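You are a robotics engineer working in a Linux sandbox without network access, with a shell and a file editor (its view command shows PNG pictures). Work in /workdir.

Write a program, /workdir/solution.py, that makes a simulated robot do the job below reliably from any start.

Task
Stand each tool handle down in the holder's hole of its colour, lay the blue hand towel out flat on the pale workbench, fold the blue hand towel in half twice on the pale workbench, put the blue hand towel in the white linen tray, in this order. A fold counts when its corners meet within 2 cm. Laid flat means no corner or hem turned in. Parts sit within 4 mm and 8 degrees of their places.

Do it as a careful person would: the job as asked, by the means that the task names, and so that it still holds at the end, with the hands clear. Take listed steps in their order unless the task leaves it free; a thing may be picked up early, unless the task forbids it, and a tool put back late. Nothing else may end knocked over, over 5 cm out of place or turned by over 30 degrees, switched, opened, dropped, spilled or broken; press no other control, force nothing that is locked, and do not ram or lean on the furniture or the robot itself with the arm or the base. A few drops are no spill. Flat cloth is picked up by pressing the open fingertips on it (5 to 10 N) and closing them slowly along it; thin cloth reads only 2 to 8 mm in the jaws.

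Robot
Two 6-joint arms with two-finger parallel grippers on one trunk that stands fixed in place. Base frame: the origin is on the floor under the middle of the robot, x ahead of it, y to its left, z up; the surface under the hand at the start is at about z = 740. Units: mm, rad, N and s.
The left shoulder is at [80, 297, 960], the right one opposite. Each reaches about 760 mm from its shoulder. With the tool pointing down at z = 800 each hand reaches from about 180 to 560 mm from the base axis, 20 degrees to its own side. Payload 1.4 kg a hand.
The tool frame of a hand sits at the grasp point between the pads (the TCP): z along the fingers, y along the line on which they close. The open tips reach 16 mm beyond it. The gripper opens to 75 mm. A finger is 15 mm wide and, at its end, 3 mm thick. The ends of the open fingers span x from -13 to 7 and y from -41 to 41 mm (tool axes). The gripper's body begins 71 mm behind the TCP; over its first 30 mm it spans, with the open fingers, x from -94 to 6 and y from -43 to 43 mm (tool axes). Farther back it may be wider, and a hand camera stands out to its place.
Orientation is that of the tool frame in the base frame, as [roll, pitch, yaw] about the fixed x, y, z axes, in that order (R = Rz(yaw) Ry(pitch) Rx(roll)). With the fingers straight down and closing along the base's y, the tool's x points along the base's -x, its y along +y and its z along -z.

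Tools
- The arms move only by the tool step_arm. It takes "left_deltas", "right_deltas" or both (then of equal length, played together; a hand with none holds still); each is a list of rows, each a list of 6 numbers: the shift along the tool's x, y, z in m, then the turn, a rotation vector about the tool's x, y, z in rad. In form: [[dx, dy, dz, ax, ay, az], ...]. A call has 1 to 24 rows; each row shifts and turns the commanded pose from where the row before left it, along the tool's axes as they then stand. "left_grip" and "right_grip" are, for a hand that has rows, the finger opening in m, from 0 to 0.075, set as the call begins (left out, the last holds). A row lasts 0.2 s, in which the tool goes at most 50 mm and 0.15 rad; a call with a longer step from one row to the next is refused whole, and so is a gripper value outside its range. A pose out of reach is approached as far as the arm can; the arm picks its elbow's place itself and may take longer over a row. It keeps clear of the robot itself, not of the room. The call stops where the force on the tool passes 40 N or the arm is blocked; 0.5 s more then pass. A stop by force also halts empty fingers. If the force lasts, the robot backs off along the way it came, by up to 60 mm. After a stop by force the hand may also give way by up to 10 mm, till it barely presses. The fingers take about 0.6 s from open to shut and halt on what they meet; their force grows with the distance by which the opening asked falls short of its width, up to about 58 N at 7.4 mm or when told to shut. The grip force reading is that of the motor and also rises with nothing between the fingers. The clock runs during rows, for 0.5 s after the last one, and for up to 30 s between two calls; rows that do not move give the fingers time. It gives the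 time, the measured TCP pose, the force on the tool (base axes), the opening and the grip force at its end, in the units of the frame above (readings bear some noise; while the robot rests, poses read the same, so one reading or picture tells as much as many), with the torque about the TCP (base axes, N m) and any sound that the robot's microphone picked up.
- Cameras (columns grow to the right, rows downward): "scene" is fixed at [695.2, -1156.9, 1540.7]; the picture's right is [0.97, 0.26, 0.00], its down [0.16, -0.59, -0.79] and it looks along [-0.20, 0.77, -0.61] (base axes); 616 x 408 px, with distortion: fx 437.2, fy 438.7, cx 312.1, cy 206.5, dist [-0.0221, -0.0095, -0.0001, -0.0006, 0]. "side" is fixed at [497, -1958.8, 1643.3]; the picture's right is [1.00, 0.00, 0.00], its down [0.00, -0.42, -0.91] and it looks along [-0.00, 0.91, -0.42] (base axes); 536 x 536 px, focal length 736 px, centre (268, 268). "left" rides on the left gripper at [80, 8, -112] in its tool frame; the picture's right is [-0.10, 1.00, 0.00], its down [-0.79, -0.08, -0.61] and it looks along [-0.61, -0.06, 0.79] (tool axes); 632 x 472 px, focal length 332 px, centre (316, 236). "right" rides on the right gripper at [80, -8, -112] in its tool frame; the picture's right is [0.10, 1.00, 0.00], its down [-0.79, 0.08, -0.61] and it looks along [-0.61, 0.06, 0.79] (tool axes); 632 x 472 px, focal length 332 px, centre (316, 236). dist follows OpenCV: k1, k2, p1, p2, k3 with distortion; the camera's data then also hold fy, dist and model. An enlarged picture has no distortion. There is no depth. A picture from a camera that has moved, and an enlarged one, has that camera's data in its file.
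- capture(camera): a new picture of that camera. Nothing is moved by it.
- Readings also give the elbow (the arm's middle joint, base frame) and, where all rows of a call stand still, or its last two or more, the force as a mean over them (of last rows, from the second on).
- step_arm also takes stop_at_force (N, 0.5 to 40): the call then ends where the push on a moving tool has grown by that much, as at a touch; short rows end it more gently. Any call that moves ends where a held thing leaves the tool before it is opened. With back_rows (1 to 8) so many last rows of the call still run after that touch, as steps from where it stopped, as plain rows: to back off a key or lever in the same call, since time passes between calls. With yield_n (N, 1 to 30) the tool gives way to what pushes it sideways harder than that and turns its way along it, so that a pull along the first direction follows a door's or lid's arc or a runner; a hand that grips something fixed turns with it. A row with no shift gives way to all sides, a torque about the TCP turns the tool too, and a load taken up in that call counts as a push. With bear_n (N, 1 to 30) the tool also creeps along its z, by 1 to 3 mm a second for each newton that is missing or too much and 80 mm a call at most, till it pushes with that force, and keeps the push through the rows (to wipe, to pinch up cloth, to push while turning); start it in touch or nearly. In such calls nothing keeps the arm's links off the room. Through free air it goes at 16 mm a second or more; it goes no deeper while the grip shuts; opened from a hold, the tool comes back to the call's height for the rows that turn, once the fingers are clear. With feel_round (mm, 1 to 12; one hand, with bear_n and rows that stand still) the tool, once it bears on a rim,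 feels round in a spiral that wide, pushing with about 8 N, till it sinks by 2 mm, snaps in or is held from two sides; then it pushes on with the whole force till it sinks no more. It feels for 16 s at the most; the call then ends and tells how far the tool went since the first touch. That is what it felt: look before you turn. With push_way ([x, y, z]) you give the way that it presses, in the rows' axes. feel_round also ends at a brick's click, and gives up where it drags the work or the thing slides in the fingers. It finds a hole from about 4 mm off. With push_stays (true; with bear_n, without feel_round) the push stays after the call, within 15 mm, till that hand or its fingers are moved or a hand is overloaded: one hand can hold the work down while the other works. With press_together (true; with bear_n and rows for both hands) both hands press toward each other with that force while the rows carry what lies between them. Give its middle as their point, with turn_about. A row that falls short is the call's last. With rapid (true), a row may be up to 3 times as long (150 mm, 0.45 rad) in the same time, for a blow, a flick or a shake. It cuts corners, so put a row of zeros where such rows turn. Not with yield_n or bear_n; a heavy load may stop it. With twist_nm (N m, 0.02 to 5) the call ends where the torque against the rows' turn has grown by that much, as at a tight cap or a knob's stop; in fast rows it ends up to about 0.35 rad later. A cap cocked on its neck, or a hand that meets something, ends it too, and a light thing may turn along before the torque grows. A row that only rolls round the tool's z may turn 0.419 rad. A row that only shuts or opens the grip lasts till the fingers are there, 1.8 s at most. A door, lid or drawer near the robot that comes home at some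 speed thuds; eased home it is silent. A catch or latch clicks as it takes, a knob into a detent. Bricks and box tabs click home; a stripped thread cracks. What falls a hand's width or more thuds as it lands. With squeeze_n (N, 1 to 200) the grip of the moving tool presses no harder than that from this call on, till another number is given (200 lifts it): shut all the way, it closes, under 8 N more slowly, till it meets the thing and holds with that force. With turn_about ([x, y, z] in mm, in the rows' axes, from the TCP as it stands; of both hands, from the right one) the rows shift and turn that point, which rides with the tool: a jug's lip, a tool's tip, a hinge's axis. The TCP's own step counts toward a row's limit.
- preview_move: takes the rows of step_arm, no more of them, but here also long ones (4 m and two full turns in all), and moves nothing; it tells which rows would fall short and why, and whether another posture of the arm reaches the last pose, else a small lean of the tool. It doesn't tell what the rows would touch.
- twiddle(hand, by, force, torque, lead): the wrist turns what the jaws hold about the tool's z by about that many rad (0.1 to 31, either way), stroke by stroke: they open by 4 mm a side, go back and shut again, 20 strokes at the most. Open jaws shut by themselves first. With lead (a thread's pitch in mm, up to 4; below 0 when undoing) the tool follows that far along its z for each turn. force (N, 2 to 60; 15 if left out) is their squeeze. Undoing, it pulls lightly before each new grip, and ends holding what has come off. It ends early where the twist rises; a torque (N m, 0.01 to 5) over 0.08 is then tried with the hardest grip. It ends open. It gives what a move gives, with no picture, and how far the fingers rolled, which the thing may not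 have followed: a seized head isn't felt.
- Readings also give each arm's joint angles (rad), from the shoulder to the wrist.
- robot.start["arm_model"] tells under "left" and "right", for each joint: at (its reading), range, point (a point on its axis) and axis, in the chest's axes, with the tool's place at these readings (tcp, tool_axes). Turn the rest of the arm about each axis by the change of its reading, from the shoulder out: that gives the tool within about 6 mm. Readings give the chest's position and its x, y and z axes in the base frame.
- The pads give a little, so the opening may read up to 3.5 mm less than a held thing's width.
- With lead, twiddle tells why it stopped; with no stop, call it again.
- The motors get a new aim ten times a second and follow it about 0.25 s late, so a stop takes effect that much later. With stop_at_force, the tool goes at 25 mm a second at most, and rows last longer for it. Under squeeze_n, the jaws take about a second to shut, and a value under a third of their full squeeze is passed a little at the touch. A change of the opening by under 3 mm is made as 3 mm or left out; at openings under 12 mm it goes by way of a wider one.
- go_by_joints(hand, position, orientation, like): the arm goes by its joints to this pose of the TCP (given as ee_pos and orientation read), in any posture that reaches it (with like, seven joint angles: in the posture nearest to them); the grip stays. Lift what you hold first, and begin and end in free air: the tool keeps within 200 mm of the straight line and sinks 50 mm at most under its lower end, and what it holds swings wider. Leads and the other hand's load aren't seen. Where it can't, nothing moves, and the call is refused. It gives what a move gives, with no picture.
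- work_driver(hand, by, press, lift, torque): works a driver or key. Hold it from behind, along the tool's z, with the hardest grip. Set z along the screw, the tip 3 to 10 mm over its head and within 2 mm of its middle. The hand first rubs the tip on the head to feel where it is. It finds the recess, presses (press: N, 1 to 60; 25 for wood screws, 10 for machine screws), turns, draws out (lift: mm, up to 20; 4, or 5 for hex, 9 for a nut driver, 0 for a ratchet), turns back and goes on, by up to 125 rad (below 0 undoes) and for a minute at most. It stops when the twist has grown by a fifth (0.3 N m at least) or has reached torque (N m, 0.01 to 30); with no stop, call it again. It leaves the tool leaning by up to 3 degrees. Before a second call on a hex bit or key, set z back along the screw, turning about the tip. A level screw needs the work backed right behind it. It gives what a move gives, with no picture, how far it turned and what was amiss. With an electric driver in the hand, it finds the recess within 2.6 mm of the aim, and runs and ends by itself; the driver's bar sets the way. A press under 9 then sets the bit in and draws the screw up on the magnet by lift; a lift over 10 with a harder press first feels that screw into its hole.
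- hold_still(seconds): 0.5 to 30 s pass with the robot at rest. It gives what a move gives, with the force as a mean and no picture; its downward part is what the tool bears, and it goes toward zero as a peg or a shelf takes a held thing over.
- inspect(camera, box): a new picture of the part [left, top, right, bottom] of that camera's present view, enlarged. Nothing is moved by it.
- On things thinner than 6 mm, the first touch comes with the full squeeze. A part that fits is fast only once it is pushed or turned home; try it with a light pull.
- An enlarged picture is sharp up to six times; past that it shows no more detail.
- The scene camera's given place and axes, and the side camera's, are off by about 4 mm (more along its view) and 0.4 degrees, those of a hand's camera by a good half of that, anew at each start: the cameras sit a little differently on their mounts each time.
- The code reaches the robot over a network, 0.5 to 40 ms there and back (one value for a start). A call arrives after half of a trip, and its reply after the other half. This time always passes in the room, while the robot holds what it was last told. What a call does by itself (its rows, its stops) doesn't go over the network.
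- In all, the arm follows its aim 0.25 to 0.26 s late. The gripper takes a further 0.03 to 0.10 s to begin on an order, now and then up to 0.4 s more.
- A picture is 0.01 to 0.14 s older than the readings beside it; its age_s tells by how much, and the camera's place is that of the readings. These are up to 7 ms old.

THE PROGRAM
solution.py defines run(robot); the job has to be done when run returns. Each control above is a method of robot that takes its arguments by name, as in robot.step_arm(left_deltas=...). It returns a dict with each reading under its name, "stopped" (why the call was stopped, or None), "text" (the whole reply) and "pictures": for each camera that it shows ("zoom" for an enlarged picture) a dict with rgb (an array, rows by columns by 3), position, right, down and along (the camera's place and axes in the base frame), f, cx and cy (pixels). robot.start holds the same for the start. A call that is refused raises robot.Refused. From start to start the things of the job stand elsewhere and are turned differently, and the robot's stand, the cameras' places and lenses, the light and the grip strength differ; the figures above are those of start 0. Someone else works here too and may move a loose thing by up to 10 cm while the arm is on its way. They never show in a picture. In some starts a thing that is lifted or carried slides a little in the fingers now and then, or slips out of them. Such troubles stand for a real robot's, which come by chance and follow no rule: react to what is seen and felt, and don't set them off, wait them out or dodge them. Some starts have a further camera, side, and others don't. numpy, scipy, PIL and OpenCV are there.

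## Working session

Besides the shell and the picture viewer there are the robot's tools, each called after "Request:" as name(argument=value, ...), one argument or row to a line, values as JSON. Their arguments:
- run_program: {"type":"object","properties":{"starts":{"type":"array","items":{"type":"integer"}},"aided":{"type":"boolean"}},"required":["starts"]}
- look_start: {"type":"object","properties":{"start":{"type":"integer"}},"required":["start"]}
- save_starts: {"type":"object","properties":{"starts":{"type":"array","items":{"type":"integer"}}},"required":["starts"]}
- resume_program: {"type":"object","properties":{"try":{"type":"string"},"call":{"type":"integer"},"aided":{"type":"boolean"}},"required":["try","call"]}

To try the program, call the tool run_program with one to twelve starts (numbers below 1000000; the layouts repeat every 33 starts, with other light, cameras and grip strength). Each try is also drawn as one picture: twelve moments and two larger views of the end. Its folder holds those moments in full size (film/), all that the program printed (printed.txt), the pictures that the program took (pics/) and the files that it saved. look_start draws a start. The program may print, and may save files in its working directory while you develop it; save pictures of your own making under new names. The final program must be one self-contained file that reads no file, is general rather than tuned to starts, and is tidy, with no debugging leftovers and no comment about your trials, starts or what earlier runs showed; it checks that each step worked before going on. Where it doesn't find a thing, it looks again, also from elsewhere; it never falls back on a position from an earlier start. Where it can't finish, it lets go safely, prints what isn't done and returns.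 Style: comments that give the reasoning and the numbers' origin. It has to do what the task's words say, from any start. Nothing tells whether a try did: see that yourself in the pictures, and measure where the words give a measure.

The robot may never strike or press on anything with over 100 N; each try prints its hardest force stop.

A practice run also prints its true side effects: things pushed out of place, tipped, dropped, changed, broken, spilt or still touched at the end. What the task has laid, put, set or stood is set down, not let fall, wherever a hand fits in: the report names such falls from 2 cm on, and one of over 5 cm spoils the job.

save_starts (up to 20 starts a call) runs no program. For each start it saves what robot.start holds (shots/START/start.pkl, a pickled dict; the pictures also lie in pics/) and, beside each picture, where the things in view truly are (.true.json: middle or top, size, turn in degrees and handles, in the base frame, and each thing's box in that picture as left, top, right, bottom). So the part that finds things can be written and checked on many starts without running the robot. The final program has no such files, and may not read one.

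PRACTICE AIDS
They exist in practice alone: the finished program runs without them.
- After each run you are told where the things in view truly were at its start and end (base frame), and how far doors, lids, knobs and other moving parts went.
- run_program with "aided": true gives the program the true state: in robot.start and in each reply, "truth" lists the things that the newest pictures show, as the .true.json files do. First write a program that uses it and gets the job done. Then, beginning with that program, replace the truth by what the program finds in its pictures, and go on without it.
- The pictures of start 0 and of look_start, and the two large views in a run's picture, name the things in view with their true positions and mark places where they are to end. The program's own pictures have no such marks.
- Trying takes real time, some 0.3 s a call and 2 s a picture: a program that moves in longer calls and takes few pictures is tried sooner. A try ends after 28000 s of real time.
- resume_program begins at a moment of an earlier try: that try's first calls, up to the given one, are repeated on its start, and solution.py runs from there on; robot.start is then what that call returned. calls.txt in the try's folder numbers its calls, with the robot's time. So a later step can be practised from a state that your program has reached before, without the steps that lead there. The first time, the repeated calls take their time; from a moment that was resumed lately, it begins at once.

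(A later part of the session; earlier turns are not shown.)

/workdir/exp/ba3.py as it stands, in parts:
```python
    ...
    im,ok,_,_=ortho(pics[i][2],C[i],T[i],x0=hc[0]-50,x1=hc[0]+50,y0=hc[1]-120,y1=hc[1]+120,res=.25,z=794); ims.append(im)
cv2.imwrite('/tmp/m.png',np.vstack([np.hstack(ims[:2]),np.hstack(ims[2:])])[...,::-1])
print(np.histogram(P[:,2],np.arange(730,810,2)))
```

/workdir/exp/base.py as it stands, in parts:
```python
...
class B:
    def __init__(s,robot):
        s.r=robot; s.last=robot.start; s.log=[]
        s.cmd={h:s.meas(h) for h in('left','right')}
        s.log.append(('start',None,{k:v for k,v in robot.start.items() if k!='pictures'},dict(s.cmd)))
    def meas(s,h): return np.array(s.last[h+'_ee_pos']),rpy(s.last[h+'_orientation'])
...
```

```bash
mkdir -p /workdir/src; cd /workdir; cat > src/00_head.py <<'EOF'
"""Stand five clay tools in their holder, then spread, fold twice and put away a hand towel.

Units are mm, rad and N in the robot's base frame.  A pose is a pair (point, rotation matrix).
"""
import itertools

import cv2
import numpy as np
from scipy import ndimage, optimize

HANDS = ("left", "right")
BENCH = 740.0       # height of the bench top; the calibration pins the frame to it
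TIP = 16.0          # the fingertips reach this far beyond the TCP
UP = np.array([0.0, 0.0, 1.0])


class Failed(Exception):
    """A step could not be done."""


class OutOfReach(Failed):
    """No posture of the arm gives the pose."""


# ---------------------------------------------------------------- geometry

def vec(*parts):
    return np.hstack(parts).astype(float)


def norm(v):
    return float(np.linalg.norm(v))


def unit(v):
    return np.asarray(v, float) / max(norm(v), 1e-9)


def turn(rotvec):
    return cv2.Rodrigues(np.asarray(rotvec, float))[0]


def rotvec(rotation):
    axis = 0.5 * vec(rotation[2, 1] - rotation[1, 2], rotation[0, 2] - rotation[2, 0], rotation[1, 0] - rotation[0, 1])
    sine, cosine = norm(axis), 0.5 * (np.trace(rotation) - 1)
    if sine < 1e-4 and cosine < 0:
        return cv2.Rodrigues(np.ascontiguousarray(rotation))[0].ravel()
    return unit(axis) * np.arctan2(sine, cosine)


def heading(v):
    """Direction of a vector in plan, in degrees from the base's x axis."""
    return float(np.degrees(np.arctan2(v[1], v[0])))


def toward(degrees):
    return vec(np.cos(np.radians(degrees)), np.sin(np.radians(degrees)))


def wrap(degrees):
    return (degrees + 180.0) % 360.0 - 180.0


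def facing(yaw, lean=0.0):
    """Fingers down, the hand's camera looking toward `yaw`, the fingers leaning that way by `lean` (degrees)."""
    return turn([0, 0, np.radians(yaw)]) @ turn([0, -np.radians(lean), 0]) @ np.diag([-1.0, 1.0, -1.0])


def between(a, b, share):
    return a[0] + share * (b[0] - a[0]), a[1] @ turn(share * rotvec(a[1].T @ b[1]))


def raised(pose, height):
    return pose[0] + height * UP, pose[1]

EOF
cat > src/10_arm.py <<'EOF'

# ---------------------------------------------------------------- the arms

class Arm:
    """Kinematics of one arm: as its motors read (nominal), and as it truly stands."""

    JOINTS = [0, 1, 3, 4, 5, 6]     # the third of the seven listed joints is a dummy
    # Measured on this arm: how far each motor trails its command (friction), how far the link trails
    # the motor (gear play), and how far it bends per N m of its own weight.
    FRICTION = np.array([5.0, 12.0, 12.0, 7.0, 6.0, 6.0]) * 1e-3
    PLAY = np.radians([0.15, 0.06, 0.02, 0.08, 0.06, 0.10])
    FLEX = np.radians([0.0, 0.04, 0.10, 0.50, 0.85, 0.50])
    MASSES = np.array([1.2, 1.0, 0.45, 0.4, 0.7])       # kg, upper arm to gripper
    # Spread of the errors that differ at each start: joint zeros, the base's shift and tilt,
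    # the camera's shift and turn on its mount.
    SPREAD = vec(np.radians([0.3, 0.4, 0.4, 3.0, 3.0, 3.0]), [12.0] * 3, np.radians([0.4, 0.6]),
                 [2.5] * 3, np.radians([0.25] * 3))

    def __init__(self, hand, start):
        model = start["arm_model"][hand]
        self.hand = hand
        self.side = 1.0 if hand == "left" else -1.0
        self.zero = np.array(model["at"])[self.JOINTS]
        self.limits = np.array(model["range"])[self.JOINTS]
        self.axes = np.array([unit(model["axis"][j]) for j in self.JOINTS])
        self.points = np.array(model["point"])[self.JOINTS] + start["chest position"]
        self.home = vec(model["tcp"]) + start["chest position"], turn(rotvec(np.array(model["tool_axes"]).T))
        self.errors = np.zeros(len(self.SPREAD))
        self.read(start)
        self.command = self.q.copy()        # the joint angles that the motors are told, as far as known
        picture = start["pictures"][hand]
        point, rotation = self.chain(self.q)[:2]
        self.mount = rotation.T @ (picture["position"] - point), turn(rotvec(rotation.T @ camera_axes(picture)))

    def chain(self, q):
        """TCP point and rotation, and each joint's point and axis, for these angles."""
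        rotation, shift = np.eye(3), np.zeros(3)
        points, axes = np.empty((6, 3)), np.empty((6, 3))
        for j in range(6):
            points[j], axes[j] = rotation @ self.points[j] + shift, rotation @ self.axes[j]
            rotation = rotation @ turn(self.axes[j] * (q[j] - self.zero[j]))
            shift = points[j] - rotation @ self.points[j]
        return rotation @ self.home[0] + shift, rotation @ self.home[1], points, axes

    def bend(self, q):
        tcp, _, points, axes = self.chain(q)
        centres = np.array([(points[1] + points[2]) / 2, (points[2] + points[3]) / 2, (points[3] + points[4]) / 2,
                            points[5], 0.6 * points[5] + 0.4 * tcp])
        torque = np.zeros(6)
        for j in range(1, 6):
            lever = self.MASSES[j - 1:] @ (centres[j - 1:] - points[j])
            torque[j] = 9.81e-3 * (lever[0] * axes[j, 1] - lever[1] * axes[j, 0])
        return self.FLEX * torque

    def links(self):
        """Link angles as they stand now, but for the unknown joint zeros."""
        return self.q + self.bend(self.q) - self.PLAY * np.clip((self.command - self.q) / self.FRICTION, -1, 1)

    def true_pose(self, links, errors=None):
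        errors = self.errors if errors is None else errors
        point, rotation = self.chain(links + errors[:6])[:2]
        tilt = turn(vec(errors[9:11], 0))
        return tilt @ (point - self.points[0]) + self.points[0] + errors[6:9], tilt @ rotation

    def true_mount(self, errors=None):
        errors = self.errors if errors is None else errors
        return self.mount[0] + errors[11:14], turn(errors[14:17]) @ self.mount[1]

    def camera_pose(self, pose, errors=None):
        offset, axes = self.true_mount(errors)
        return pose[0] + pose[1] @ offset, pose[1] @ axes

    @property
    def pose(self):
        return self.true_pose(self.links())

    def invert(self, pose, q):
        """Newton's method on the nominal chain, from the posture q."""
        q = q.copy()
        for _ in range(25):
            point, rotation, points, axes = self.chain(q)
            miss = vec(pose[0] - point, 200 * rotvec(pose[1] @ rotation.T))
            if norm(miss) < 0.02:
                return q
            jacobian = np.vstack([np.cross(axes, point - points).T, 200 * axes.T])
            step = np.linalg.solve(jacobian.T @ jacobian + 4 * np.eye(6), jacobian.T @ miss)
            q += step * min(1.0, 0.5 / np.abs(step).max())
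        raise OutOfReach(f"the {self.hand} hand can't reach {np.round(pose[0])}")

    def solve(self, pose, seed=None, margin=0.03):
        """Motor angles that truly put the TCP at the pose."""
        tilt = turn(vec(self.errors[9:11], 0))
        nominal = tilt.T @ (pose[0] - self.points[0] - self.errors[6:9]) + self.points[0], tilt.T @ pose[1]
        q = self.invert(nominal, self.q if seed is None else seed) - self.errors[:6]
        q -= self.bend(q)
        # The elbow is straight at 0.24 rad; near there the hand can no longer be steered.
        if q[2] < 0.45 or np.any(q < self.limits[:, 0] + margin) or np.any(q > self.limits[:, 1] - margin):
            raise OutOfReach(f"the {self.hand} hand can't reach {np.round(pose[0])}")
        return q

    def reaches(self, *poses):
        q = vec(0.4, 0.4, 1.6, 1.0, 1.57, 0.2)      # a middling posture
        try:
            for pose in poses:
                q = self.solve(pose, q, margin=0.07)
        except OutOfReach:
            return False
        return True

    def read(self, reply):
        """Take up a reply's readings.  The pose is given more finely than the angles, so they come from it."""
        roll, pitch, yaw = reply[f"{self.hand}_orientation"]
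        pose = vec(reply[f"{self.hand}_ee_pos"]), turn([0, 0, yaw]) @ turn([0, pitch, 0]) @ turn([roll, 0, 0])
        self.q = np.array(reply[f"{self.hand}_joint angles"])[self.JOINTS]
        try:
            self.q = self.invert(pose, self.q)
        except OutOfReach:
            pass
        self.opening = reply[f"{self.hand}_opening"]
        self.force = vec(reply.get(f"{self.hand}_mean force", reply[f"{self.hand}_force"]))

    def commands(self, poses):
        """Motor commands along the poses, each joint led by its friction and play the way that it moves."""
        q, lead, out = self.q, self.command - self.q, []
        for pose in poses:
            ahead = self.solve(pose, q)
            moves = np.abs(ahead - q) > self.PLAY + 0.0008
            lead = np.where(moves, (self.FRICTION + self.PLAY) * np.sign(ahead - q), lead)
            q = np.where(moves, ahead, q)
            out.append(q + lead)
        return out

    def row(self, a, b):
        """The row of step_arm that takes the command from the angles a to b."""
        (p, r), (p2, r2) = self.chain(a)[:2], self.chain(b)[:2]
        return vec(r.T @ (p2 - p) / 1000, rotvec(r.T @ r2))

EOF
cat > src/20_view.py <<'EOF'

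# ---------------------------------------------------------------- pictures

def camera_axes(picture):
    return np.array([picture["right"], picture["down"], picture["along"]]).T


class View:
    """A picture without distortion, and the true pose of its camera."""

    def __init__(self, picture, pose, hidden=None):
        self.rgb = np.ascontiguousarray(picture["rgb"][..., :3])
        self.f = picture["f"]
        self.centre = vec(picture["cx"], picture["cy"]) - 0.5      # pixel centres lie at whole numbers here
        self.position, self.axes = pose
        self.hidden = np.zeros(self.rgb.shape[:2], bool) if hidden is None else hidden

    def project(self, points):
        local = (np.asarray(points, float) - self.position) @ self.axes
        return self.f * local[..., :2] / np.maximum(local[..., 2:], 1e-3) + self.centre

    def rays(self, pixels):
        flat = (np.asarray(pixels, float) - self.centre) / self.f
        return np.concatenate([flat, np.ones(flat.shape[:-1] + (1,))], -1) @ self.axes.T

    def at_height(self, pixels, z):
        rays = self.rays(pixels)
        return self.position + rays * (z - self.position[2]) / np.minimum(rays[..., 2:], -1e-3)

    def plan(self, grid, z=BENCH, image=None):
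        """The picture as if it lay in the level plane z, on the grid; and which cells it shows."""
        to_camera = self.axes.T @ np.column_stack([[0, grid.step, 0], [grid.step, 0, 0], vec(grid.low, z) - self.position])
        mapping = np.array([[self.f, 0, self.centre[0]], [0, self.f, self.centre[1]], [0, 0, 1]]) @ to_camera
        size = grid.shape[::-1]
        plan = cv2.warpPerspective(self.rgb if image is None else image, mapping, size,
                                   flags=cv2.INTER_LINEAR | cv2.WARP_INVERSE_MAP, borderMode=cv2.BORDER_REPLICATE)
        shown = np.pad(~self.hidden[2:-2, 2:-2], 2).astype(np.uint8)
        seen = cv2.warpPerspective(shown, mapping, size, flags=cv2.INTER_NEAREST | cv2.WARP_INVERSE_MAP) > 0
        depth = to_camera[2, 0] * np.arange(size[0]) + to_camera[2, 1] * np.arange(size[1])[:, None] + to_camera[2, 2]
        return plan, seen & (depth > 1)


class Grid:
    """Cells on a level plane; rows run along x, columns along y."""

    def __init__(self, low, high, step):
        self.low, self.step = vec(low)[:2], step
        self.shape = tuple(int(n) for n in np.ceil((vec(high)[:2] - self.low) / step))

    def place(self, pixels):
        """From (column, row) to (x, y)."""
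        return self.low + self.step * np.asarray(pixels, float)[..., ::-1]

    def pixel(self, places):
        return ((np.asarray(places, float)[..., :2] - self.low) / self.step)[..., ::-1]

    def places(self):
        return self.low + self.step * np.moveaxis(np.indices(self.shape), 0, -1)


def disc(radius):
    return cv2.getStructuringElement(cv2.MORPH_ELLIPSE, (2 * int(radius) + 1,) * 2)


def grown(mask, radius):
    return cv2.dilate(mask.astype(np.uint8), disc(radius)) > 0


def shrunk(mask, radius):
    return cv2.erode(mask.astype(np.uint8), disc(radius)) > 0


def patches(mask, least=1):
    """The connected parts of a mask with at least so many cells, largest first."""
    count, labels, stats, _ = cv2.connectedComponentsWithStats(mask.astype(np.uint8))
    order = sorted(range(1, count), key=lambda k: -stats[k, cv2.CC_STAT_AREA])
    return [labels == k for k in order if stats[k, cv2.CC_STAT_AREA] >= least]


def outline(mask):
    """The longest outer contour, as (column, row)."""
    contours = cv2.findContours(mask.astype(np.uint8), cv2.RETR_EXTERNAL, cv2.CHAIN_APPROX_NONE)[0]
    return max(contours, key=len)[:, 0].astype(float)

EOF
cat > exp/tips.py <<'EOF'
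exec(open('src/00_head.py').read()+open('src/10_arm.py').read()+open('src/20_view.py').read())
import pickle
np.set_printoptions(precision=1,suppress=True,linewidth=200)
ims=[]
for h in HANDS:
  T=[]
  for s in range(33):
    d=pickle.load(open(f'shots/{s}/start.pkl','rb')); a=Arm(h,d); rgb=d['pictures'][h]['rgb']
    v=rgb.astype(int); dark=(v.max(2)<80)&(v.max(2)-v.min(2)<22)
    dark=cv2.morphologyEx(dark.astype(np.uint8),cv2.MORPH_OPEN,disc(1))>0
    g=patches(dark)[0]; tips=[]
    for lo,hi in((195,260),(375,440)):
        r,c=np.nonzero(g[160:230,lo:hi]); top=r.min(); tips.append((lo+c[r<=top+1].mean(),160+top))
    T.append(np.ravel(tips))
    if s<6: ims.append(cv2.resize(np.hstack([rgb[165:225,200:260],rgb[165:225,375:435]]),None,fx=5,fy=5,interpolation=cv2.INTER_CUBIC))
  T=np.array(T); med=np.median(T,0); print(h,med,np.median(np.abs(T-med),0)*1.48,a.mount[0])
  for uv,y in((med[:2],-39),(med[2:],39)):
      ray=a.mount[1]@vec((uv-[315.5,235.5])/332.1,1); print('  at z=16',a.mount[0]+ray*(16-a.mount[0][2])/ray[2],' at y',a.mount[0]+ray*(y-a.mount[0][1])/ray[1])
cv2.imwrite('/tmp/m.png',np.vstack([np.hstack(ims[i:i+3]) for i in range(0,12,3)])[...,::-1])
EOF
python3 exp/tips.py
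```

```text
left [226.5 200.  406.  183. ] [3.  4.4 3.9 4.4] [  78.9    7.9 -111.7]
  at z=16 [  4.6 -39.5  16. ]  at y [  5.4 -39.   14.6]
  at z=16 [ 5.5 40.1 16. ]  at y [ 7.9 39.  11.8]
right [226.5 184.  404.5 201. ] [3.7 4.4 3.5 3. ] [  79.1   -7.8 -111.9]
  at z=16 [  4.9 -39.5  16. ]  at y [  6.1 -39.   14.1]
  at z=16 [ 4.  39.8 16. ]  at y [ 5.3 39.  13.8]
```

View /tmp/m.png

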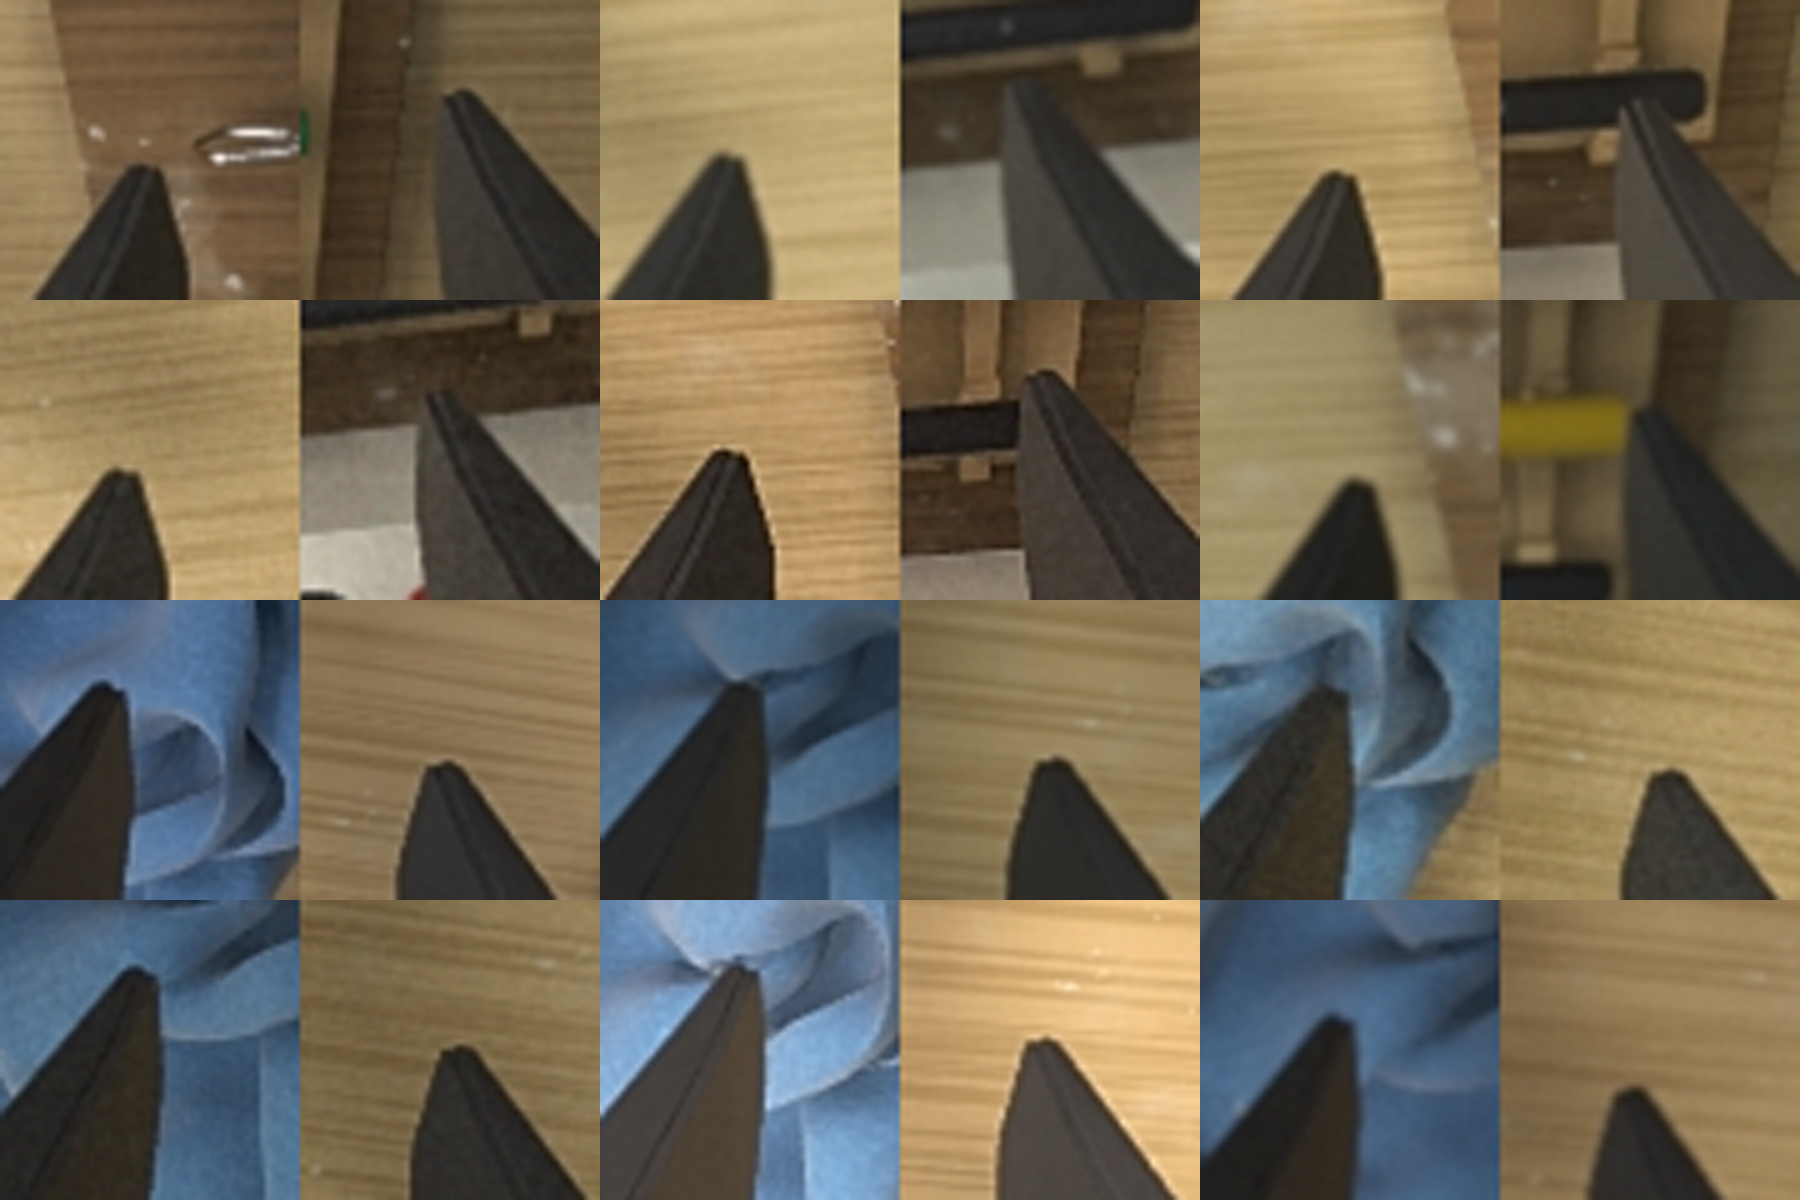

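```bash
cd /workdir; cat > src/30_rig.py <<'EOF'

# ---------------------------------------------------------------- moving and looking

class Rig:
    """The robot, driven in true coordinates."""

    ROW = 0.2       # seconds

    def __init__(self, robot):
        self.robot = robot
        self.arms = {hand: Arm(hand, robot.start) for hand in HANDS}
        self.gripper = {hand: None for hand in HANDS}       # the pixels that the open gripper covers

    def call(self, name, **arguments):
        try:
            reply = getattr(self.robot, name)(**arguments)
        except self.robot.Refused as refusal:
            raise Failed(f"{name} was refused: {refusal}") from refusal
        if "clock" in reply:
            for arm in self.arms.values():
                arm.read(reply)
        return reply

    def pose(self, hand):
        return self.arms[hand].pose

    def follow(self, paths, grips=None, pressing=False, **options):
        """Play equally long lists of poses, a row each.  Returns why the robot stopped short, or None."""
        tracks = {hand: [self.arms[hand].command] + self.arms[hand].commands(path) for hand, path in paths.items()}
        steps = []
        for k in range(1, len(next(iter(tracks.values())))):
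            rows = [self.arms[hand].row(track[k - 1], track[k]) for hand, track in tracks.items()]
            parts = int(np.ceil(max([1] + [max(norm(row[:3]) / 0.047, norm(row[3:]) / 0.14) for row in rows])))
            steps += [{hand: track[k - 1] + (track[k] - track[k - 1]) * (i + 1) / parts for hand, track in tracks.items()}
                      for i in range(parts)]
        options.update({f"{hand}_grip": width / 1000 for hand, width in (grips or {}).items()})
        size = int(np.ceil(len(steps) / np.ceil(len(steps) / 24)))
        for first in range(0, len(steps), size):
            for hand in paths:
                arm = self.arms[hand]
                angles = [arm.command] + [step[hand] for step in steps[first:first + size]]
                options[f"{hand}_deltas"] = [arm.row(a, b).tolist() for a, b in itertools.pairwise(angles)]
                arm.command = angles[-1]
            reply = self.call("step_arm", **options)
            trouble = reply["stopped"] or ("out of reach" if "out of reach" in reply["text"] else None)
            if trouble or not pressing:
                for hand in paths:
                    self.resync(hand)
            if trouble:
                return trouble
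        return None

    def resync(self, hand):
        """In free air a motor rests within its friction of the command, so any more is error in the record."""
        arm = self.arms[hand]
        arm.command = arm.q + np.clip(arm.command - arm.q, -1.25 * arm.FRICTION, 1.25 * arm.FRICTION)

    def move(self, targets, speed=190.0, spin=0.55, **options):
        """Go straight through each hand's poses, all hands in step; speed in mm/s, spin in rad/s."""
        targets = {hand: [self.pose(hand)] + (way if isinstance(way, list) else [way]) for hand, way in targets.items()}
        paths = {hand: [] for hand in targets}
        for k in range(1, max(map(len, targets.values()))):
            legs = {hand: (way[min(k - 1, len(way) - 1)], way[min(k, len(way) - 1)]) for hand, way in targets.items()}
            seconds = max(max(norm(b[0] - a[0]) / speed, norm(rotvec(a[1].T @ b[1])) / spin) for a, b in legs.values())
            count = max(1, int(np.ceil(seconds / self.ROW)))
            for hand, (a, b) in legs.items():
                paths[hand] += [between(a, b, (i + 1) / count) for i in range(count)]
        return self.follow(paths, **options)

    def settle(self, targets, within=1.5):
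        """Take out what friction left over; returns the largest distance that remains."""
        for attempt in range(5):
            misses = {hand: norm(self.pose(hand)[0] - pose[0]) for hand, pose in targets.items()}
            astray = {hand: [targets[hand]] for hand, miss in misses.items() if miss > within}
            if not astray or attempt == 4:
                return max(misses.values())
            self.follow(astray)

    def still(self, hands, rows, grips=None, **options):
        """Rows that leave the command where it is."""
        options.update({f"{hand}_deltas": [[0.0] * 6] * rows for hand in hands})
        options.update({f"{hand}_grip": width / 1000 for hand, width in (grips or {}).items()})
        return self.call("step_arm", **options)

    def look(self, hand):
        arm = self.arms[hand]
        picture = self.call("capture", camera=hand)["pictures"][hand]
        return View(picture, arm.camera_pose(arm.pose), self.gripper[hand])

EOF
cat > src/40_calib.py <<'EOF'

# ---------------------------------------------------------------- calibration

# Where the left hand goes to look at the bench (x, y, z, yaw, lean).  The postures span those of the job
# and stay 100 mm over anything on the bench.  The right hand takes them mirrored and half a round later,
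# so that the hands are never both near the middle.
SURVEY = [(330, 300, 900, -85, -20), (440, 280, 920, -10, 30), (330, 250, 1000, 0, 0), (400, 220, 900, 60, 0),
          (330, 130, 960, 20, 0), (440, 70, 910, -20, 20), (290, 60, 910, -50, 0), (420, 150, 920, -70, 5)]
FINGERTIPS = np.array([[4.8, -39.7, TIP], [4.8, 39.7, TIP]])      # the open tips' corners that the camera sees


def woody(rgb):
    """Pale wood under any of the lights: clearly more red than blue, and not as red as paint."""
    red, green, blue = np.moveaxis(rgb.astype(np.float32) + 1, -1, 0)
    return (red > 1.25 * blue) & (green > 1.12 * blue) & (green > 0.7 * red) & (red > 60)


def gripper_outline(pictures):
    """The gripper is what stays dark while the room passes behind it.  Returns its mask and its two tips."""
    stack = np.array([picture["rgb"][..., :3].max(axis=2) for picture in pictures])
    bright = np.percentile(stack, 70, axis=0)
    level = (np.median(bright[-60:, 250:380]) + np.median(bright[:150])) / 2
    mask = patches(cv2.morphologyEx((bright < level).astype(np.uint8), cv2.MORPH_OPEN, disc(1)))[0]
    middle = int(pictures[0]["cx"])
    tips = []
    for first, part in ((0, mask[:, :middle]), (middle, mask[:, middle:])):
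        rows, columns = np.nonzero(part)
        tips.append((first + columns[rows <= rows.min() + 1].mean(), rows.min()))
    mask[:np.min(tips, axis=0)[1].astype(int) - 2] = False
    holes = ndimage.binary_fill_holes(np.pad(mask, ((0, 1), (0, 0)), constant_values=True))[:-1]
    return grown(holes, 3), np.array(tips)


def bench_features(view):
    """SIFT features of the picture laid onto the bench, where grain looks alike from every side."""
    grid = Grid(view.position[:2] - 400, view.position[:2] + 400, 1.0)
    plan, seen = view.plan(grid)
    seen &= np.linalg.norm(grid.places() - view.position[:2], axis=2) < 1.7 * (view.position[2] - BENCH)
    grey = np.log(cv2.cvtColor(plan, cv2.COLOR_RGB2GRAY).astype(np.float32) + 10)
    weight = seen.astype(np.float32)
    detail = grey - cv2.blur(grey * weight, (21, 21)) / np.maximum(cv2.blur(weight, (21, 21)), 1e-3)
    left, top, width, height = cv2.boundingRect(seen.astype(np.uint8))
    crop = np.s_[top:top + height, left:left + width]
    image = np.clip(128 + 600 * detail * weight, 0, 255).astype(np.uint8)[crop]
    sift = cv2.SIFT_create(0, 3, 0.02, 12)
    found = {key.pt: key for key in sift.detect(image, shrunk(seen, 4).astype(np.uint8)[crop])}
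    keys = sorted(found.values(), key=lambda key: -key.response)[:1500]
    for key in keys:
        key.angle = 0       # the plan's turn is known to a few degrees
    keys, descriptors = sift.compute(image, keys)
    pixels = np.array([key.pt for key in keys]) + (left, top)
    places = grid.place(pixels)
    rays = (np.column_stack([places, np.full(len(places), BENCH)]) - view.position) @ view.axes
    on_wood = shrunk(woody(cv2.blur(plan, (7, 7))), 3)[tuple(pixels.astype(int).T[::-1])]
    descriptors /= np.linalg.norm(descriptors, axis=1, keepdims=True) + 1e-6
    return places.astype(np.float32), rays / rays[:, 2:], descriptors, on_wood


def match_features(a, b):
    """Index pairs of features that look alike and agree on one warp of the plan."""
    likeness = a[2] @ b[2].T
    for axis in range(2):       # 6 degrees and 25 mm of error shift a feature by less than this
        likeness[np.abs(a[0][:, axis, None] - b[0][:, axis]) > 80] = 0
    rows, best = np.arange(len(likeness)), likeness.argmax(axis=1)
    first = likeness[rows, best]
    likeness[rows, best] = 0
    clear = (1 - first < 0.65 * (1 - likeness.max(axis=1))) & (first > 0.7)
    pairs = np.column_stack([rows[clear], best[clear]])
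    if len(pairs) < 15:
        return pairs[:0]
    agree = cv2.findHomography(a[0][pairs[:, 0]], b[0][pairs[:, 1]], cv2.RANSAC, 5.0)[1]
    pairs = pairs[agree.ravel() > 0] if agree is not None else pairs[:0]
    return pairs[::max(1, len(pairs) // 80)] if len(pairs) >= 12 else pairs[:0]


def fit_errors(arms, shots):
    """Fit both arms' errors to the shots, each (hand, link angles, picture).  Returns the gripper masks."""
    outlines = {hand: gripper_outline([shot[2] for shot in shots if shot[0] == hand]) for hand in HANDS}
    features = [bench_features(View(picture, arms[hand].camera_pose(arms[hand].true_pose(links)), outlines[hand][0]))
                for hand, links, picture in shots]
    matches = []
    for i, j in itertools.combinations(range(len(shots)), 2):
        a, b = match_features(features[i], features[j]).T
        matches.append((np.full(len(a), i), np.full(len(a), j), features[i][1][a], features[j][1][b], features[i][3][a]))
    first, second, rays_first, rays_second, on_wood = map(np.concatenate, zip(*matches))
    if min(np.bincount(np.r_[first, second], minlength=len(shots))[[s[0] == hand for s in shots]].sum()
           for hand in HANDS) < 300:
        raise Failed("the hand cameras see too little of the bench to calibrate the arms")
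    lens = {hand: picture for hand, _, picture in shots}

    def misfits(x):
        errors = dict(zip(HANDS, x.reshape(2, -1) * Arm.SPREAD))
        poses = [arms[hand].camera_pose(arms[hand].true_pose(links, errors[hand]), errors[hand]) for hand, links, _ in shots]
        positions, axes = (np.array(part) for part in zip(*poses))
        slopes, hits = [], []
        for index, rays in ((first, rays_first), (second, rays_second)):
            rays = np.einsum("nij,nj->ni", axes[index], rays)
            slopes.append(rays[:, :2] / rays[:, 2:])
            hits.append(positions[index, :2] + slopes[-1] * (BENCH - positions[index, 2:]))
        # Two sights of one thing meet the bench at the same place, or, if it stands higher, apart along
        # `way` only.  The gaps are scaled to a 300 mm high camera, lest a shrunk world fit best.
        gap = (hits[0] - hits[1]) * 600 / (positions[first, 2:] + positions[second, 2:] - 2 * BENCH)
        way = (slopes[0] - slopes[1]) / (np.linalg.norm(slopes[0] - slopes[1], axis=1, keepdims=True) + 1e-6)
        seen = np.r_[gap[:, 0] * way[:, 1] - gap[:, 1] * way[:, 0], (gap * way).sum(axis=1)[on_wood]]
        tips = [View(lens[hand], arms[hand].true_mount(errors[hand])).project(FINGERTIPS) - outlines[hand][1]
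                for hand in HANDS]
        return seen, np.r_[np.ravel(tips) / 0.7, x]

    x = np.zeros(2 * len(Arm.SPREAD))
    for scale in (30, 15, 8, 4, 2, 1.5, 1, 1, 1, 1):
        seen, priors = misfits(x)
        # Matches of one picture share that picture's error, so about thirty of them count as one.
        weights = np.r_[1 / np.sqrt(30 * (scale ** 2 + seen ** 2)), np.ones(len(priors))]
        now = np.r_[seen, priors]
        jacobian = np.array([np.concatenate(misfits(x + 1e-3 * e)) - now for e in np.eye(len(x))]).T * 1e3
        x -= np.linalg.lstsq(jacobian * weights[:, None], now * weights, rcond=None)[0]
    misfit = float(np.median(np.abs(misfits(x)[0])))
    for hand, errors in zip(HANDS, x.reshape(2, -1)):
        arms[hand].errors = errors * Arm.SPREAD
    return {hand: outlines[hand][0] for hand in HANDS}, misfit


def calibrate(rig):
    """Find this start's errors of joints and cameras from pictures of the bench."""
    shots = [(hand, rig.arms[hand].links(), rig.robot.start["pictures"][hand]) for hand in HANDS]
    for k in range(len(SURVEY)):
        x, y, z, yaw, lean = SURVEY[k]
        left = vec(x, y, z), facing(yaw, lean)
        x, y, z, yaw, lean = SURVEY[(k + len(SURVEY) // 2) % len(SURVEY)]
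        rig.move({"left": left, "right": (vec(x, -y, z), facing(-yaw, lean))}, grips={hand: 75 for hand in HANDS})
        shots += [(hand, rig.arms[hand].links(), rig.call("capture", camera=hand)["pictures"][hand]) for hand in HANDS]
    rig.gripper, misfit = fit_errors(rig.arms, shots)
    print(f"calibrated: pictures agree within {misfit:.2f} mm")
    return shots

EOF
cat > build.sh <<'EOF'
#!/bin/bash
# build.sh [exp files...] : library + experiment -> solution.py
cd /workdir
if [ $# -eq 0 ]; then cat src/*.py > solution.py; else cat $(ls src/*.py | grep -v 90_) exp/dev.py "$@" > solution.py; fi
python3 -m py_compile solution.py
EOF
chmod +x build.sh
cat > exp/dev.py <<'EOF'

import pickle, time
np.set_printoptions(precision=1,suppress=True,linewidth=200)
def dump(name,obj): pickle.dump(obj,open(name+'.pkl','wb'))
EOF
cat > exp/cal2.py <<'EOF'
def run(robot):
    rig=Rig(robot); t=time.process_time()
    shots=calibrate(rig); dump('shots',(shots,robot.start)); print('cpu',time.process_time()-t)
    for h in HANDS: a=rig.arms[h]; print(h,np.degrees(a.errors[:6]),a.errors[6:9],np.degrees(a.errors[9:11]),a.errors[11:14],np.degrees(a.errors[14:]))
    rig.move({'right':(vec(300,-250,950),facing(0))})
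    views=[]
    for p,R in [((450,240,900),facing(0,10)),((350,240,830),facing(-90,-25)),((440,240,830),facing(-90,-25)),((460,240,900),facing(0,60)),((460,276,900),facing(0,60)),((460,277,897),facing(0,60)),((462,275,897),facing(0,60)),((400,50,850),facing(-30,0))]:
        pose=(vec(p),R); rig.move({'left':pose}); out=[rig.pose('left')[0]-p]
        for i in range(4): rig.follow({'left':[pose]}); out.append(rig.pose('left')[0]-p)
        print(p,*out)
        v=rig.look('left'); views.append((v.rgb,v.position,v.axes,v.f))
    dump('views',views)
EOF
cat > exp/lib.py <<'EOF'
import glob,pickle,sys,time
for f in sorted(glob.glob('/workdir/src/*.py')): exec(compile(open(f).read(),f,'exec'))
np.set_printoptions(precision=1,suppress=True,linewidth=200)
def show(ims,cols=3,out='/tmp/m.png'):
    ims=[np.dstack([i]*3) if i.ndim==2 else i for i in ims]; ims=[(i*255 if i.dtype==bool else i).astype(np.uint8) for i in ims]
    h=max(i.shape[0] for i in ims); w=max(i.shape[1] for i in ims); M=np.zeros((h*((len(ims)+cols-1)//cols),w*cols,3),np.uint8)
    for k,i in enumerate(ims): M[h*(k//cols):h*(k//cols)+i.shape[0],w*(k%cols):w*(k%cols)+i.shape[1]]=i
    if M.shape[1]>1900: M=cv2.resize(M,None,fx=1900/M.shape[1],fy=1900/M.shape[1],interpolation=cv2.INTER_AREA)
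    cv2.imwrite(out,M[...,::-1])
EOF
cat > /tmp/t.py <<'EOF'
exec(open('/workdir/exp/lib.py').read())
d=pickle.load(open('shots/0/start.pkl','rb')); a=Arm('left',d)
for x,y,z,yaw,lean in SURVEY:
    print(a.reaches((vec(x,y,z),facing(yaw,lean))), (a.solve((vec(x,y,z),facing(yaw,lean)),margin=-1)*57.3))
a=Arm('right',d)
print([a.reaches((vec(x,-y,z),facing(-yaw,lean))) for x,y,z,yaw,lean in SURVEY])
t=time.time(); [a.solve((vec(400,-100,900),facing(0))) for i in range(100)]; print((time.time()-t)/100)
EOF
python3 /tmp/t.py; ./build.sh exp/cal2.py
```

```text
True [ 19.3  12.2 115.1  60.8 108.4 -64.3]
True [  2.    7.8 111.5  29.7  85.8  -7. ]
True [ 9.   9.9 88.5 80.9 89.8  8.9]
True [ 6.6 21.9 95.8 61.3 89.8 66.5]
True [26.4 16.3 89.6 73.2 89.8 46.3]
True [31.5 30.2 80.9 48.1 93.8 10.8]
True [46.6 24.1 90.3 64.8 89.8 -3.5]
True [ 25.6  30.4  77.8  67.4  86.4 -44.4]
[True, True, True, True, True, True, True, True]
0.0008294558525085449
```

Request:
run_program(
  starts=[0,5],
  aided=true,
)

```text
start 0: the program ran to its end; ended at 72 s after 73 calls; force stops 0; side effects: none; picture: runs/005_start0/film.png
truly, at the start (base frame, mm): clay tool holder middle [562.0, 240.0, 771.0], turned -90.0 degrees; red round brush middle [302.0, 245.0, 767.0], turned 135.0 degrees; blue flat brush middle [347.0, 246.0, 767.0], turned 135.0 degrees; green loop tool middle [392.0, 243.0, 767.0], turned 134.0 degrees; yellow ball tool middle [437.0, 245.0, 767.0], turned 139.0 degrees; black paddle tool middle [482.0, 244.0, 767.0], turned 137.0 degrees; blue hand towel middle [421.0, -159.0, 757.0], its own corners [[488.0, -135.0, 741.0], [516.0, -221.0, 789.0], [389.0, -273.0, 741.0], [226.0, -81.0, 734.0]], 35% lying open; pale workbench top [582.0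, -150.0, 740.0], turned -90.0 degrees; kit tray top [469.0, -439.0, 744.0], turned -109.0 degrees; tool rest middle [392.0, 274.0, 757.0], turned -90.0 degrees; tool board middle [437.0, 240.0, 744.0], turned -90.0 degrees; door lever middle [-61.0, 521.0, 1021.0], turned to -0.0 degrees (shut 0.0, open 40.0)
truly, at the end (base frame, mm): clay tool holder middle [562.0, 240.0, 771.0], turned -90.0 degrees; red round brush middle [302.0, 245.0, 767.0], turned 135.0 degrees; blue flat brush middle [347.0, 246.0, 767.0], turned 135.0 degrees; green loop tool middle [392.0, 243.0, 767.0], turned 134.0 degrees; yellow ball tool middle [437.0, 245.0, 767.0], turned 139.0 degrees; black paddle tool middle [482.0, 244.0, 767.0], turned 137.0 degrees; blue hand towel middle [421.0, -159.0, 757.0], its own corners [[488.0, -135.0, 741.0], [516.0, -221.0, 789.0], [389.0, -273.0, 741.0], [226.0, -81.0, 734.0]], 35% lying open; pale workbench top [582.0, -150.0, 740.0], turned -90.0 degrees; kit tray top [469.0, -439.0, 744.0], turned -109.0 degrees; tool board middle [437.0, 240.0, 744.0], turned -90.0 degrees; tool rest middle [392.0, 274.0, 757.0], turned -90.0 degrees; white linen tray middle [469.0, -439.0, 755.0], turned -109.0 degrees
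truly, parts that move: door lever turns from 0 (shut) to 40 (open) degrees: -0 at the start, -0 to -0 on the way, -0 at the end
calibrated: pictures agree within 1.14 mm
cpu 8.216547583
left [ 0.5 -0.3 -0.   5.2 -0.7  4.4] [ 9.5  1.9 -9.5] [-1.3 -0.1] [-1.1 -0.7  0. ] [-0.1  0.3 -0.1]
right [ 0.6  0.7 -0.5  1.5  2.7 -1.1] [-9.5 -1.9  3.2] [-0.8 -0.9] [-3.7  2.8  4.1] [ 0.1  0.2 -0.1]
(450, 240, 900) [ 0.  -1.3 -1.3] [ 0.8 -0.6  2.4] [ 0.4  0.5 -2.6] [ 0.1  0.2 -1.6] [1.2 0.2 1.8]
(350, 240, 830) [-0.8 -0.4 -1.2] [ 0.1 -0.3 -0.5] [ 0.1 -1.  -0.3] [ 0.4  0.3 -0.3] [ 2.6 -0.3  2.7]
(440, 240, 830) [ 2.3 -1.5  2.5] [-1.6  1.3 -1.1] [-0.8  1.2 -0.8] [ 0.2  1.1 -0.6] [ 0.1  0.4 -0.2]
(460, 240, 900) [-0.5 -0.8  0.6] [ 0.1 -0.9  0.3] [ 1.2 -0.6  0.4] [-0.3  0.3 -0.4] [-1.  -0.2 -0.2]
(460, 276, 900) [-1.1 -0.9 -0.4] [ 0.7  0.7 -0.1] [ 1.9 -0.8  2.3] [-0.8  0.1  1.9] [-1.5  0.8 -0.7]
(460, 277, 897) [-1.5 -0.2 -2.9] [1.7 0.7 1. ] [ 0.4 -0.2  1.4] [-0.2  0.5  0. ] [ 0.3  0.5 -1.2]
(462, 275, 897) [1.2 0.8 0.4] [ 0.6 -0.4  0.4] [ 0.8 -0.4  1.4] [ 1.   0.1 -0.3] [1.5 1.  0.8]
(400, 50, 850) [-0.8  1.   1.8] [-1.7  1.2 -2.1] [ 1.5 -0.1 -0.7] [-0.2 -0.9 -1.6] [-0.2  0.   2. ]

start 5: the program ran to its end; ended at 72 s after 73 calls; force stops 0; side effects: none; picture: runs/005_start5/film.png
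truly, at the start (base frame, mm): clay tool holder middle [512.0, 290.0, 771.0], turned -90.0 degrees; red round brush middle [252.0, 295.0, 767.0], turned 135.0 degrees; blue flat brush middle [297.0, 296.0, 767.0], turned 135.0 degrees; green loop tool middle [342.0, 293.0, 767.0], turned 134.0 degrees; yellow ball tool middle [387.0, 295.0, 767.0], turned 139.0 degrees; black paddle tool middle [432.0, 294.0, 767.0], turned 137.0 degrees; blue hand towel middle [371.0, -108.0, 757.0], its own corners [[438.0, -85.0, 741.0], [466.0, -171.0, 789.0], [339.0, -223.0, 741.0], [176.0, -31.0, 734.0]], 35% lying open; pale workbench top [532.0, -100.0, 740.0], turned -90.0 degrees; kit tray top [422.0, -388.0, 744.0], turned -82.0 degrees; tool rest middle [342.0, 324.0, 757.0], turned -90.0 degrees; tool board middle [387.0, 290.0, 744.0], turned -90.0 degrees; white linen tray middle [422.0, -388.0, 755.0], turned -82.0 degrees
truly, at the end (base frame, mm): clay tool holder middle [512.0, 290.0, 771.0], turned -90.0 degrees; red round brush middle [252.0, 295.0, 767.0], turned 135.0 degrees; blue flat brush middle [297.0, 296.0, 767.0], turned 135.0 degrees; green loop tool middle [342.0, 293.0, 767.0], turned 134.0 degrees; yellow ball tool middle [387.0, 295.0, 767.0], turned 139.0 degrees; black paddle tool middle [432.0, 294.0, 767.0], turned 137.0 degrees; blue hand towel middle [371.0, -108.0, 757.0], its own corners [[438.0, -85.0, 741.0], [466.0, -171.0, 789.0], [339.0, -223.0, 741.0], [176.0, -31.0, 734.0]], 35% lying open; pale workbench top [532.0, -100.0, 740.0], turned -90.0 degrees; kit tray top [422.0, -388.0, 744.0], turned -82.0 degrees; tool board middle [387.0, 290.0, 744.0], turned -90.0 degrees; white linen tray middle [422.0, -388.0, 755.0],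 turned -82.0 degrees; tool rest middle [342.0, 324.0, 757.0], turned -90.0 degrees
calibrated: pictures agree within 0.90 mm
cpu 7.901091082
left [ 0.   0.2 -0.3 -0.9 -1.   1.7] [ 4.2  2.  -2.6] [-0.2 -1.4] [ 0.9 -1.2 -2. ] [-0.4  0.5 -0.1]
right [ 0.1  1.  -0.4 -2.3  1.1 -0.4] [-4.2 -2.   4.4] [-0.1 -1.4] [1.5 0.8 0.2] [-0.1  0.3  0.1]
(450, 240, 900) [ 0.1  0.1 -2.5] [-0.   2.2 -3.1] [ 0.2  0.8 -0.1] [ 0.8 -2.1  0.2] [-1.6 -1.2  0. ]
(350, 240, 830) [ 0.4 -2.1  2.9] [-0.3  0.9  0.3] [ 3.6 -2.6  0.8] [-0.   0.3 -0.3] [ 2.  -1.7  1.2]
(440, 240, 830) [ 1.9 -1.7 -1.4] [-2.2  2.5 -0.1] [-2.2  1.7  0.2] [-0.7 -0.2 -0.6] [-0.7 -1.3  0.3]
(460, 240, 900) [-2.4  0.6  1.3] [-0.6 -2.2  1.6] [ 0.7 -0.4  1.7] [ 1.  -0.3  1.1] [1.2 0.9 0.6]
(460, 276, 900) [-1.8  1.6 -0.2] [-0.3  0.8 -2.2] [1.2 0.5 1.1] [ 0.8 -1.7  1.8] [-4.4 -0.3 -3.6]
(460, 277, 897) [-2.5 -0.7 -4. ] [ 0.8 -0.9  1.4] [-1.3  1.1 -1.4] [-2.3  0.2 -2.1] [-0.1  1.4  0. ]
(462, 275, 897) [-0.6  0.8  1.4] [ 0.  -1.1  1.1] [0.1 0.2 0.8] [-0.7  1.4 -0.6] [-0.7 -0.1 -0.5]
(400, 50, 850) [0.2 1.5 0.8] [ 0.7 -0.4  0.2] [-0.3  0.1 -0.5] [-1.3  1.2 -1.5] [-0.6  0.8  0.4]
```

```bash
cd /workdir; cat > /tmp/t.py <<'EOF'
exec(open('/workdir/exp/lib.py').read())
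np.set_printoptions(precision=2)
shots,start=pickle.load(open('runs/005_start0/shots.pkl','rb'))
arms={h:Arm(h,start) for h in HANDS}
src=open('src/40_calib.py').read().replace("    misfit = float(","    global DBG; DBG=(misfits(x),first,second,on_wood,features,matches,outlines)\n    misfit = float(")
exec(src)
g,mis=fit_errors(arms,shots); print(mis)
(seen,pri),first,second,on_wood,features,matches,outl=DBG
n=len(first); print(n,on_wood.sum(),'perp',np.median(np.abs(seen[:n])),'par',np.median(np.abs(seen[n:])),pri[:8])
for k in range(len(shots)):
    m=(first==k)|(second==k); print(k,shots[k][0],m.sum(),np.median(np.abs(seen[:n][m])).round(2),np.median(np.abs(seen[n:][m[on_wood]])).round(2), m[on_wood].sum())
grid=Grid((150,-500),(750,520),1.5)
ims=[]
for h,l,p in shots:
    v=View(p,arms[h].camera_pose(arms[h].true_pose(l)),g[h]); pl,s=v.plan(grid); ims.append(pl*s[...,None])
for im,f in zip(ims,features):
    for q in grid.pixel(f[0][f[3]]): cv2.circle(im,tuple(q.astype(int).tolist()),1,(255,0,0))
show(ims,4)
log=pickle.load(open('runs/004_start0/log.pkl','rb')); pics=[e for e in log if e[0]=='pic' and e[1] in HANDS]; C,T=pickle.load(open('runs/004_start0/true.pkl','rb'))
for e,c,t in zip(pics,C,T):
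    a=arms[e[1]]; a.read(e[3]); a.command=a.q.copy(); p,R=a.camera_pose(a.pose); print(e[1],p-t,np.degrees(rotvec(R@c.T)))
EOF
python3 /tmp/t.py
```

```text
1.1388534778140134
8368 7428 perp 0.7495929358199094 par 1.8582540422171174 [-0.79  0.41 -0.07  0.4  -0.96  0.5   0.72  1.01]
0 left 907 0.77 1.47 821
1 right 1163 0.59 1.57 921
2 left 437 1.02 2.9 383
3 right 1153 0.58 1.5 904
4 left 667 0.76 3.1 625
5 right 1237 0.69 2.01 1172
6 left 1032 0.83 1.65 930
7 right 1144 0.63 1.57 942
8 left 765 1.14 2.42 712
9 right 1046 1.02 1.74 946
10 left 1211 0.56 1.49 1102
11 right 546 0.69 1.6 493
12 left 962 0.76 1.96 858
13 right 624 1.67 1.57 606
14 left 1034 0.73 1.81 924
15 right 956 0.55 1.34 823
16 left 1098 0.69 2.39 1056
17 right 754 1.41 2.77 638
left [-11.42  -1.69  -4.43] [-1.22  0.67 -0.47]
left [-11.27  -1.05  -4.9 ] [-1.27  0.66 -0.17]
left [-11.38  -1.94  -5.59] [-1.26  0.73 -0.3 ]
left [-11.94  -3.12  -4.7 ] [-1.23  0.64 -0.46]
left [-12.08  -3.38  -3.09] [-1.16  0.44 -0.56]
left [-12.93  -2.81  -4.14] [-1.06  0.67 -0.35]
left [-15.17  -7.16  -3.82] [-0.39  0.56  0.24]
left [-15.62  -5.9   -5.41] [-1.11  0.21 -0.66]
left [-13.58  -4.52  -2.33] [-1.46  0.66 -0.51]
left [-11.93  -2.81  -6.44] [-1.19  0.77 -0.25]
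left [-12.2   -5.67  -6.9 ] [-1.25  0.4  -0.53]
left [-12.62  -4.67  -7.59] [-1.31  0.27 -0.27]
left [-12.51  -4.75  -5.2 ] [-1.    0.13 -0.3 ]
left [-13.04  -7.67  -8.32] [-1.15  0.55 -0.51]
left [-11.75  -4.01  -6.27] [-1.01  0.73 -0.41]
left [-11.84  -0.51  -2.2 ] [-1.49  0.41 -0.08]
left [-13.67  -3.36  -1.73] [-1.27  0.42 -0.36]
left [-14.07  -3.54  -0.88] [-1.3   0.93 -0.53]
left [-12.56  -1.11  -2.05] [-1.28  0.38 -0.39]
left [-11.6   -5.12   1.63] [-1.72 -0.23 -0.45]
left [-13.98  -4.55  -0.33] [-1.34  0.46 -0.59]
left [-13.05  -3.47  -2.57] [-1.34  0.57 -0.49]
left [-11.57  -0.57  -2.7 ] [-1.43  0.52 -0.19]
left [-10.67   1.19  -2.74] [-1.34  0.82 -0.19]
left [-12.32  -0.56  -3.49] [-1.26  0.21 -0.33]
right [-15.53   0.27   4.89] [-1.23  0.57 -0.6 ]
right [-15.41  -1.19   3.03] [-1.23  0.6  -0.42]
right [-15.71  -2.99   1.57] [-1.32  0.72 -0.44]
right [-15.85  -0.64   2.39] [-1.47  0.47 -0.41]
right [-15.95  -0.77   1.86] [-1.55  0.11 -0.47]
right [-15.05  -3.57   0.22] [-1.57  0.43 -0.56]
right [-16.81  -3.01  -0.22] [-1.69  0.51 -0.44]
right [-14.16  -1.48  -1.62] [-1.53  0.4  -0.65]
right [-16.48  -2.02   1.74] [-1.56  0.27 -0.67]
right [-13.08  -3.55  -0.12] [-1.19  0.26 -0.82]
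right [-14.51  -2.28   2.13] [-1.02  0.34 -0.53]
right [-15.22  -0.92   0.16] [-1.5   0.49 -0.5 ]
right [-15.25  -1.16   0.37] [-1.44  0.4  -0.5 ]
right [-16.17  -4.21   4.87] [-1.01  0.36 -0.62]
```

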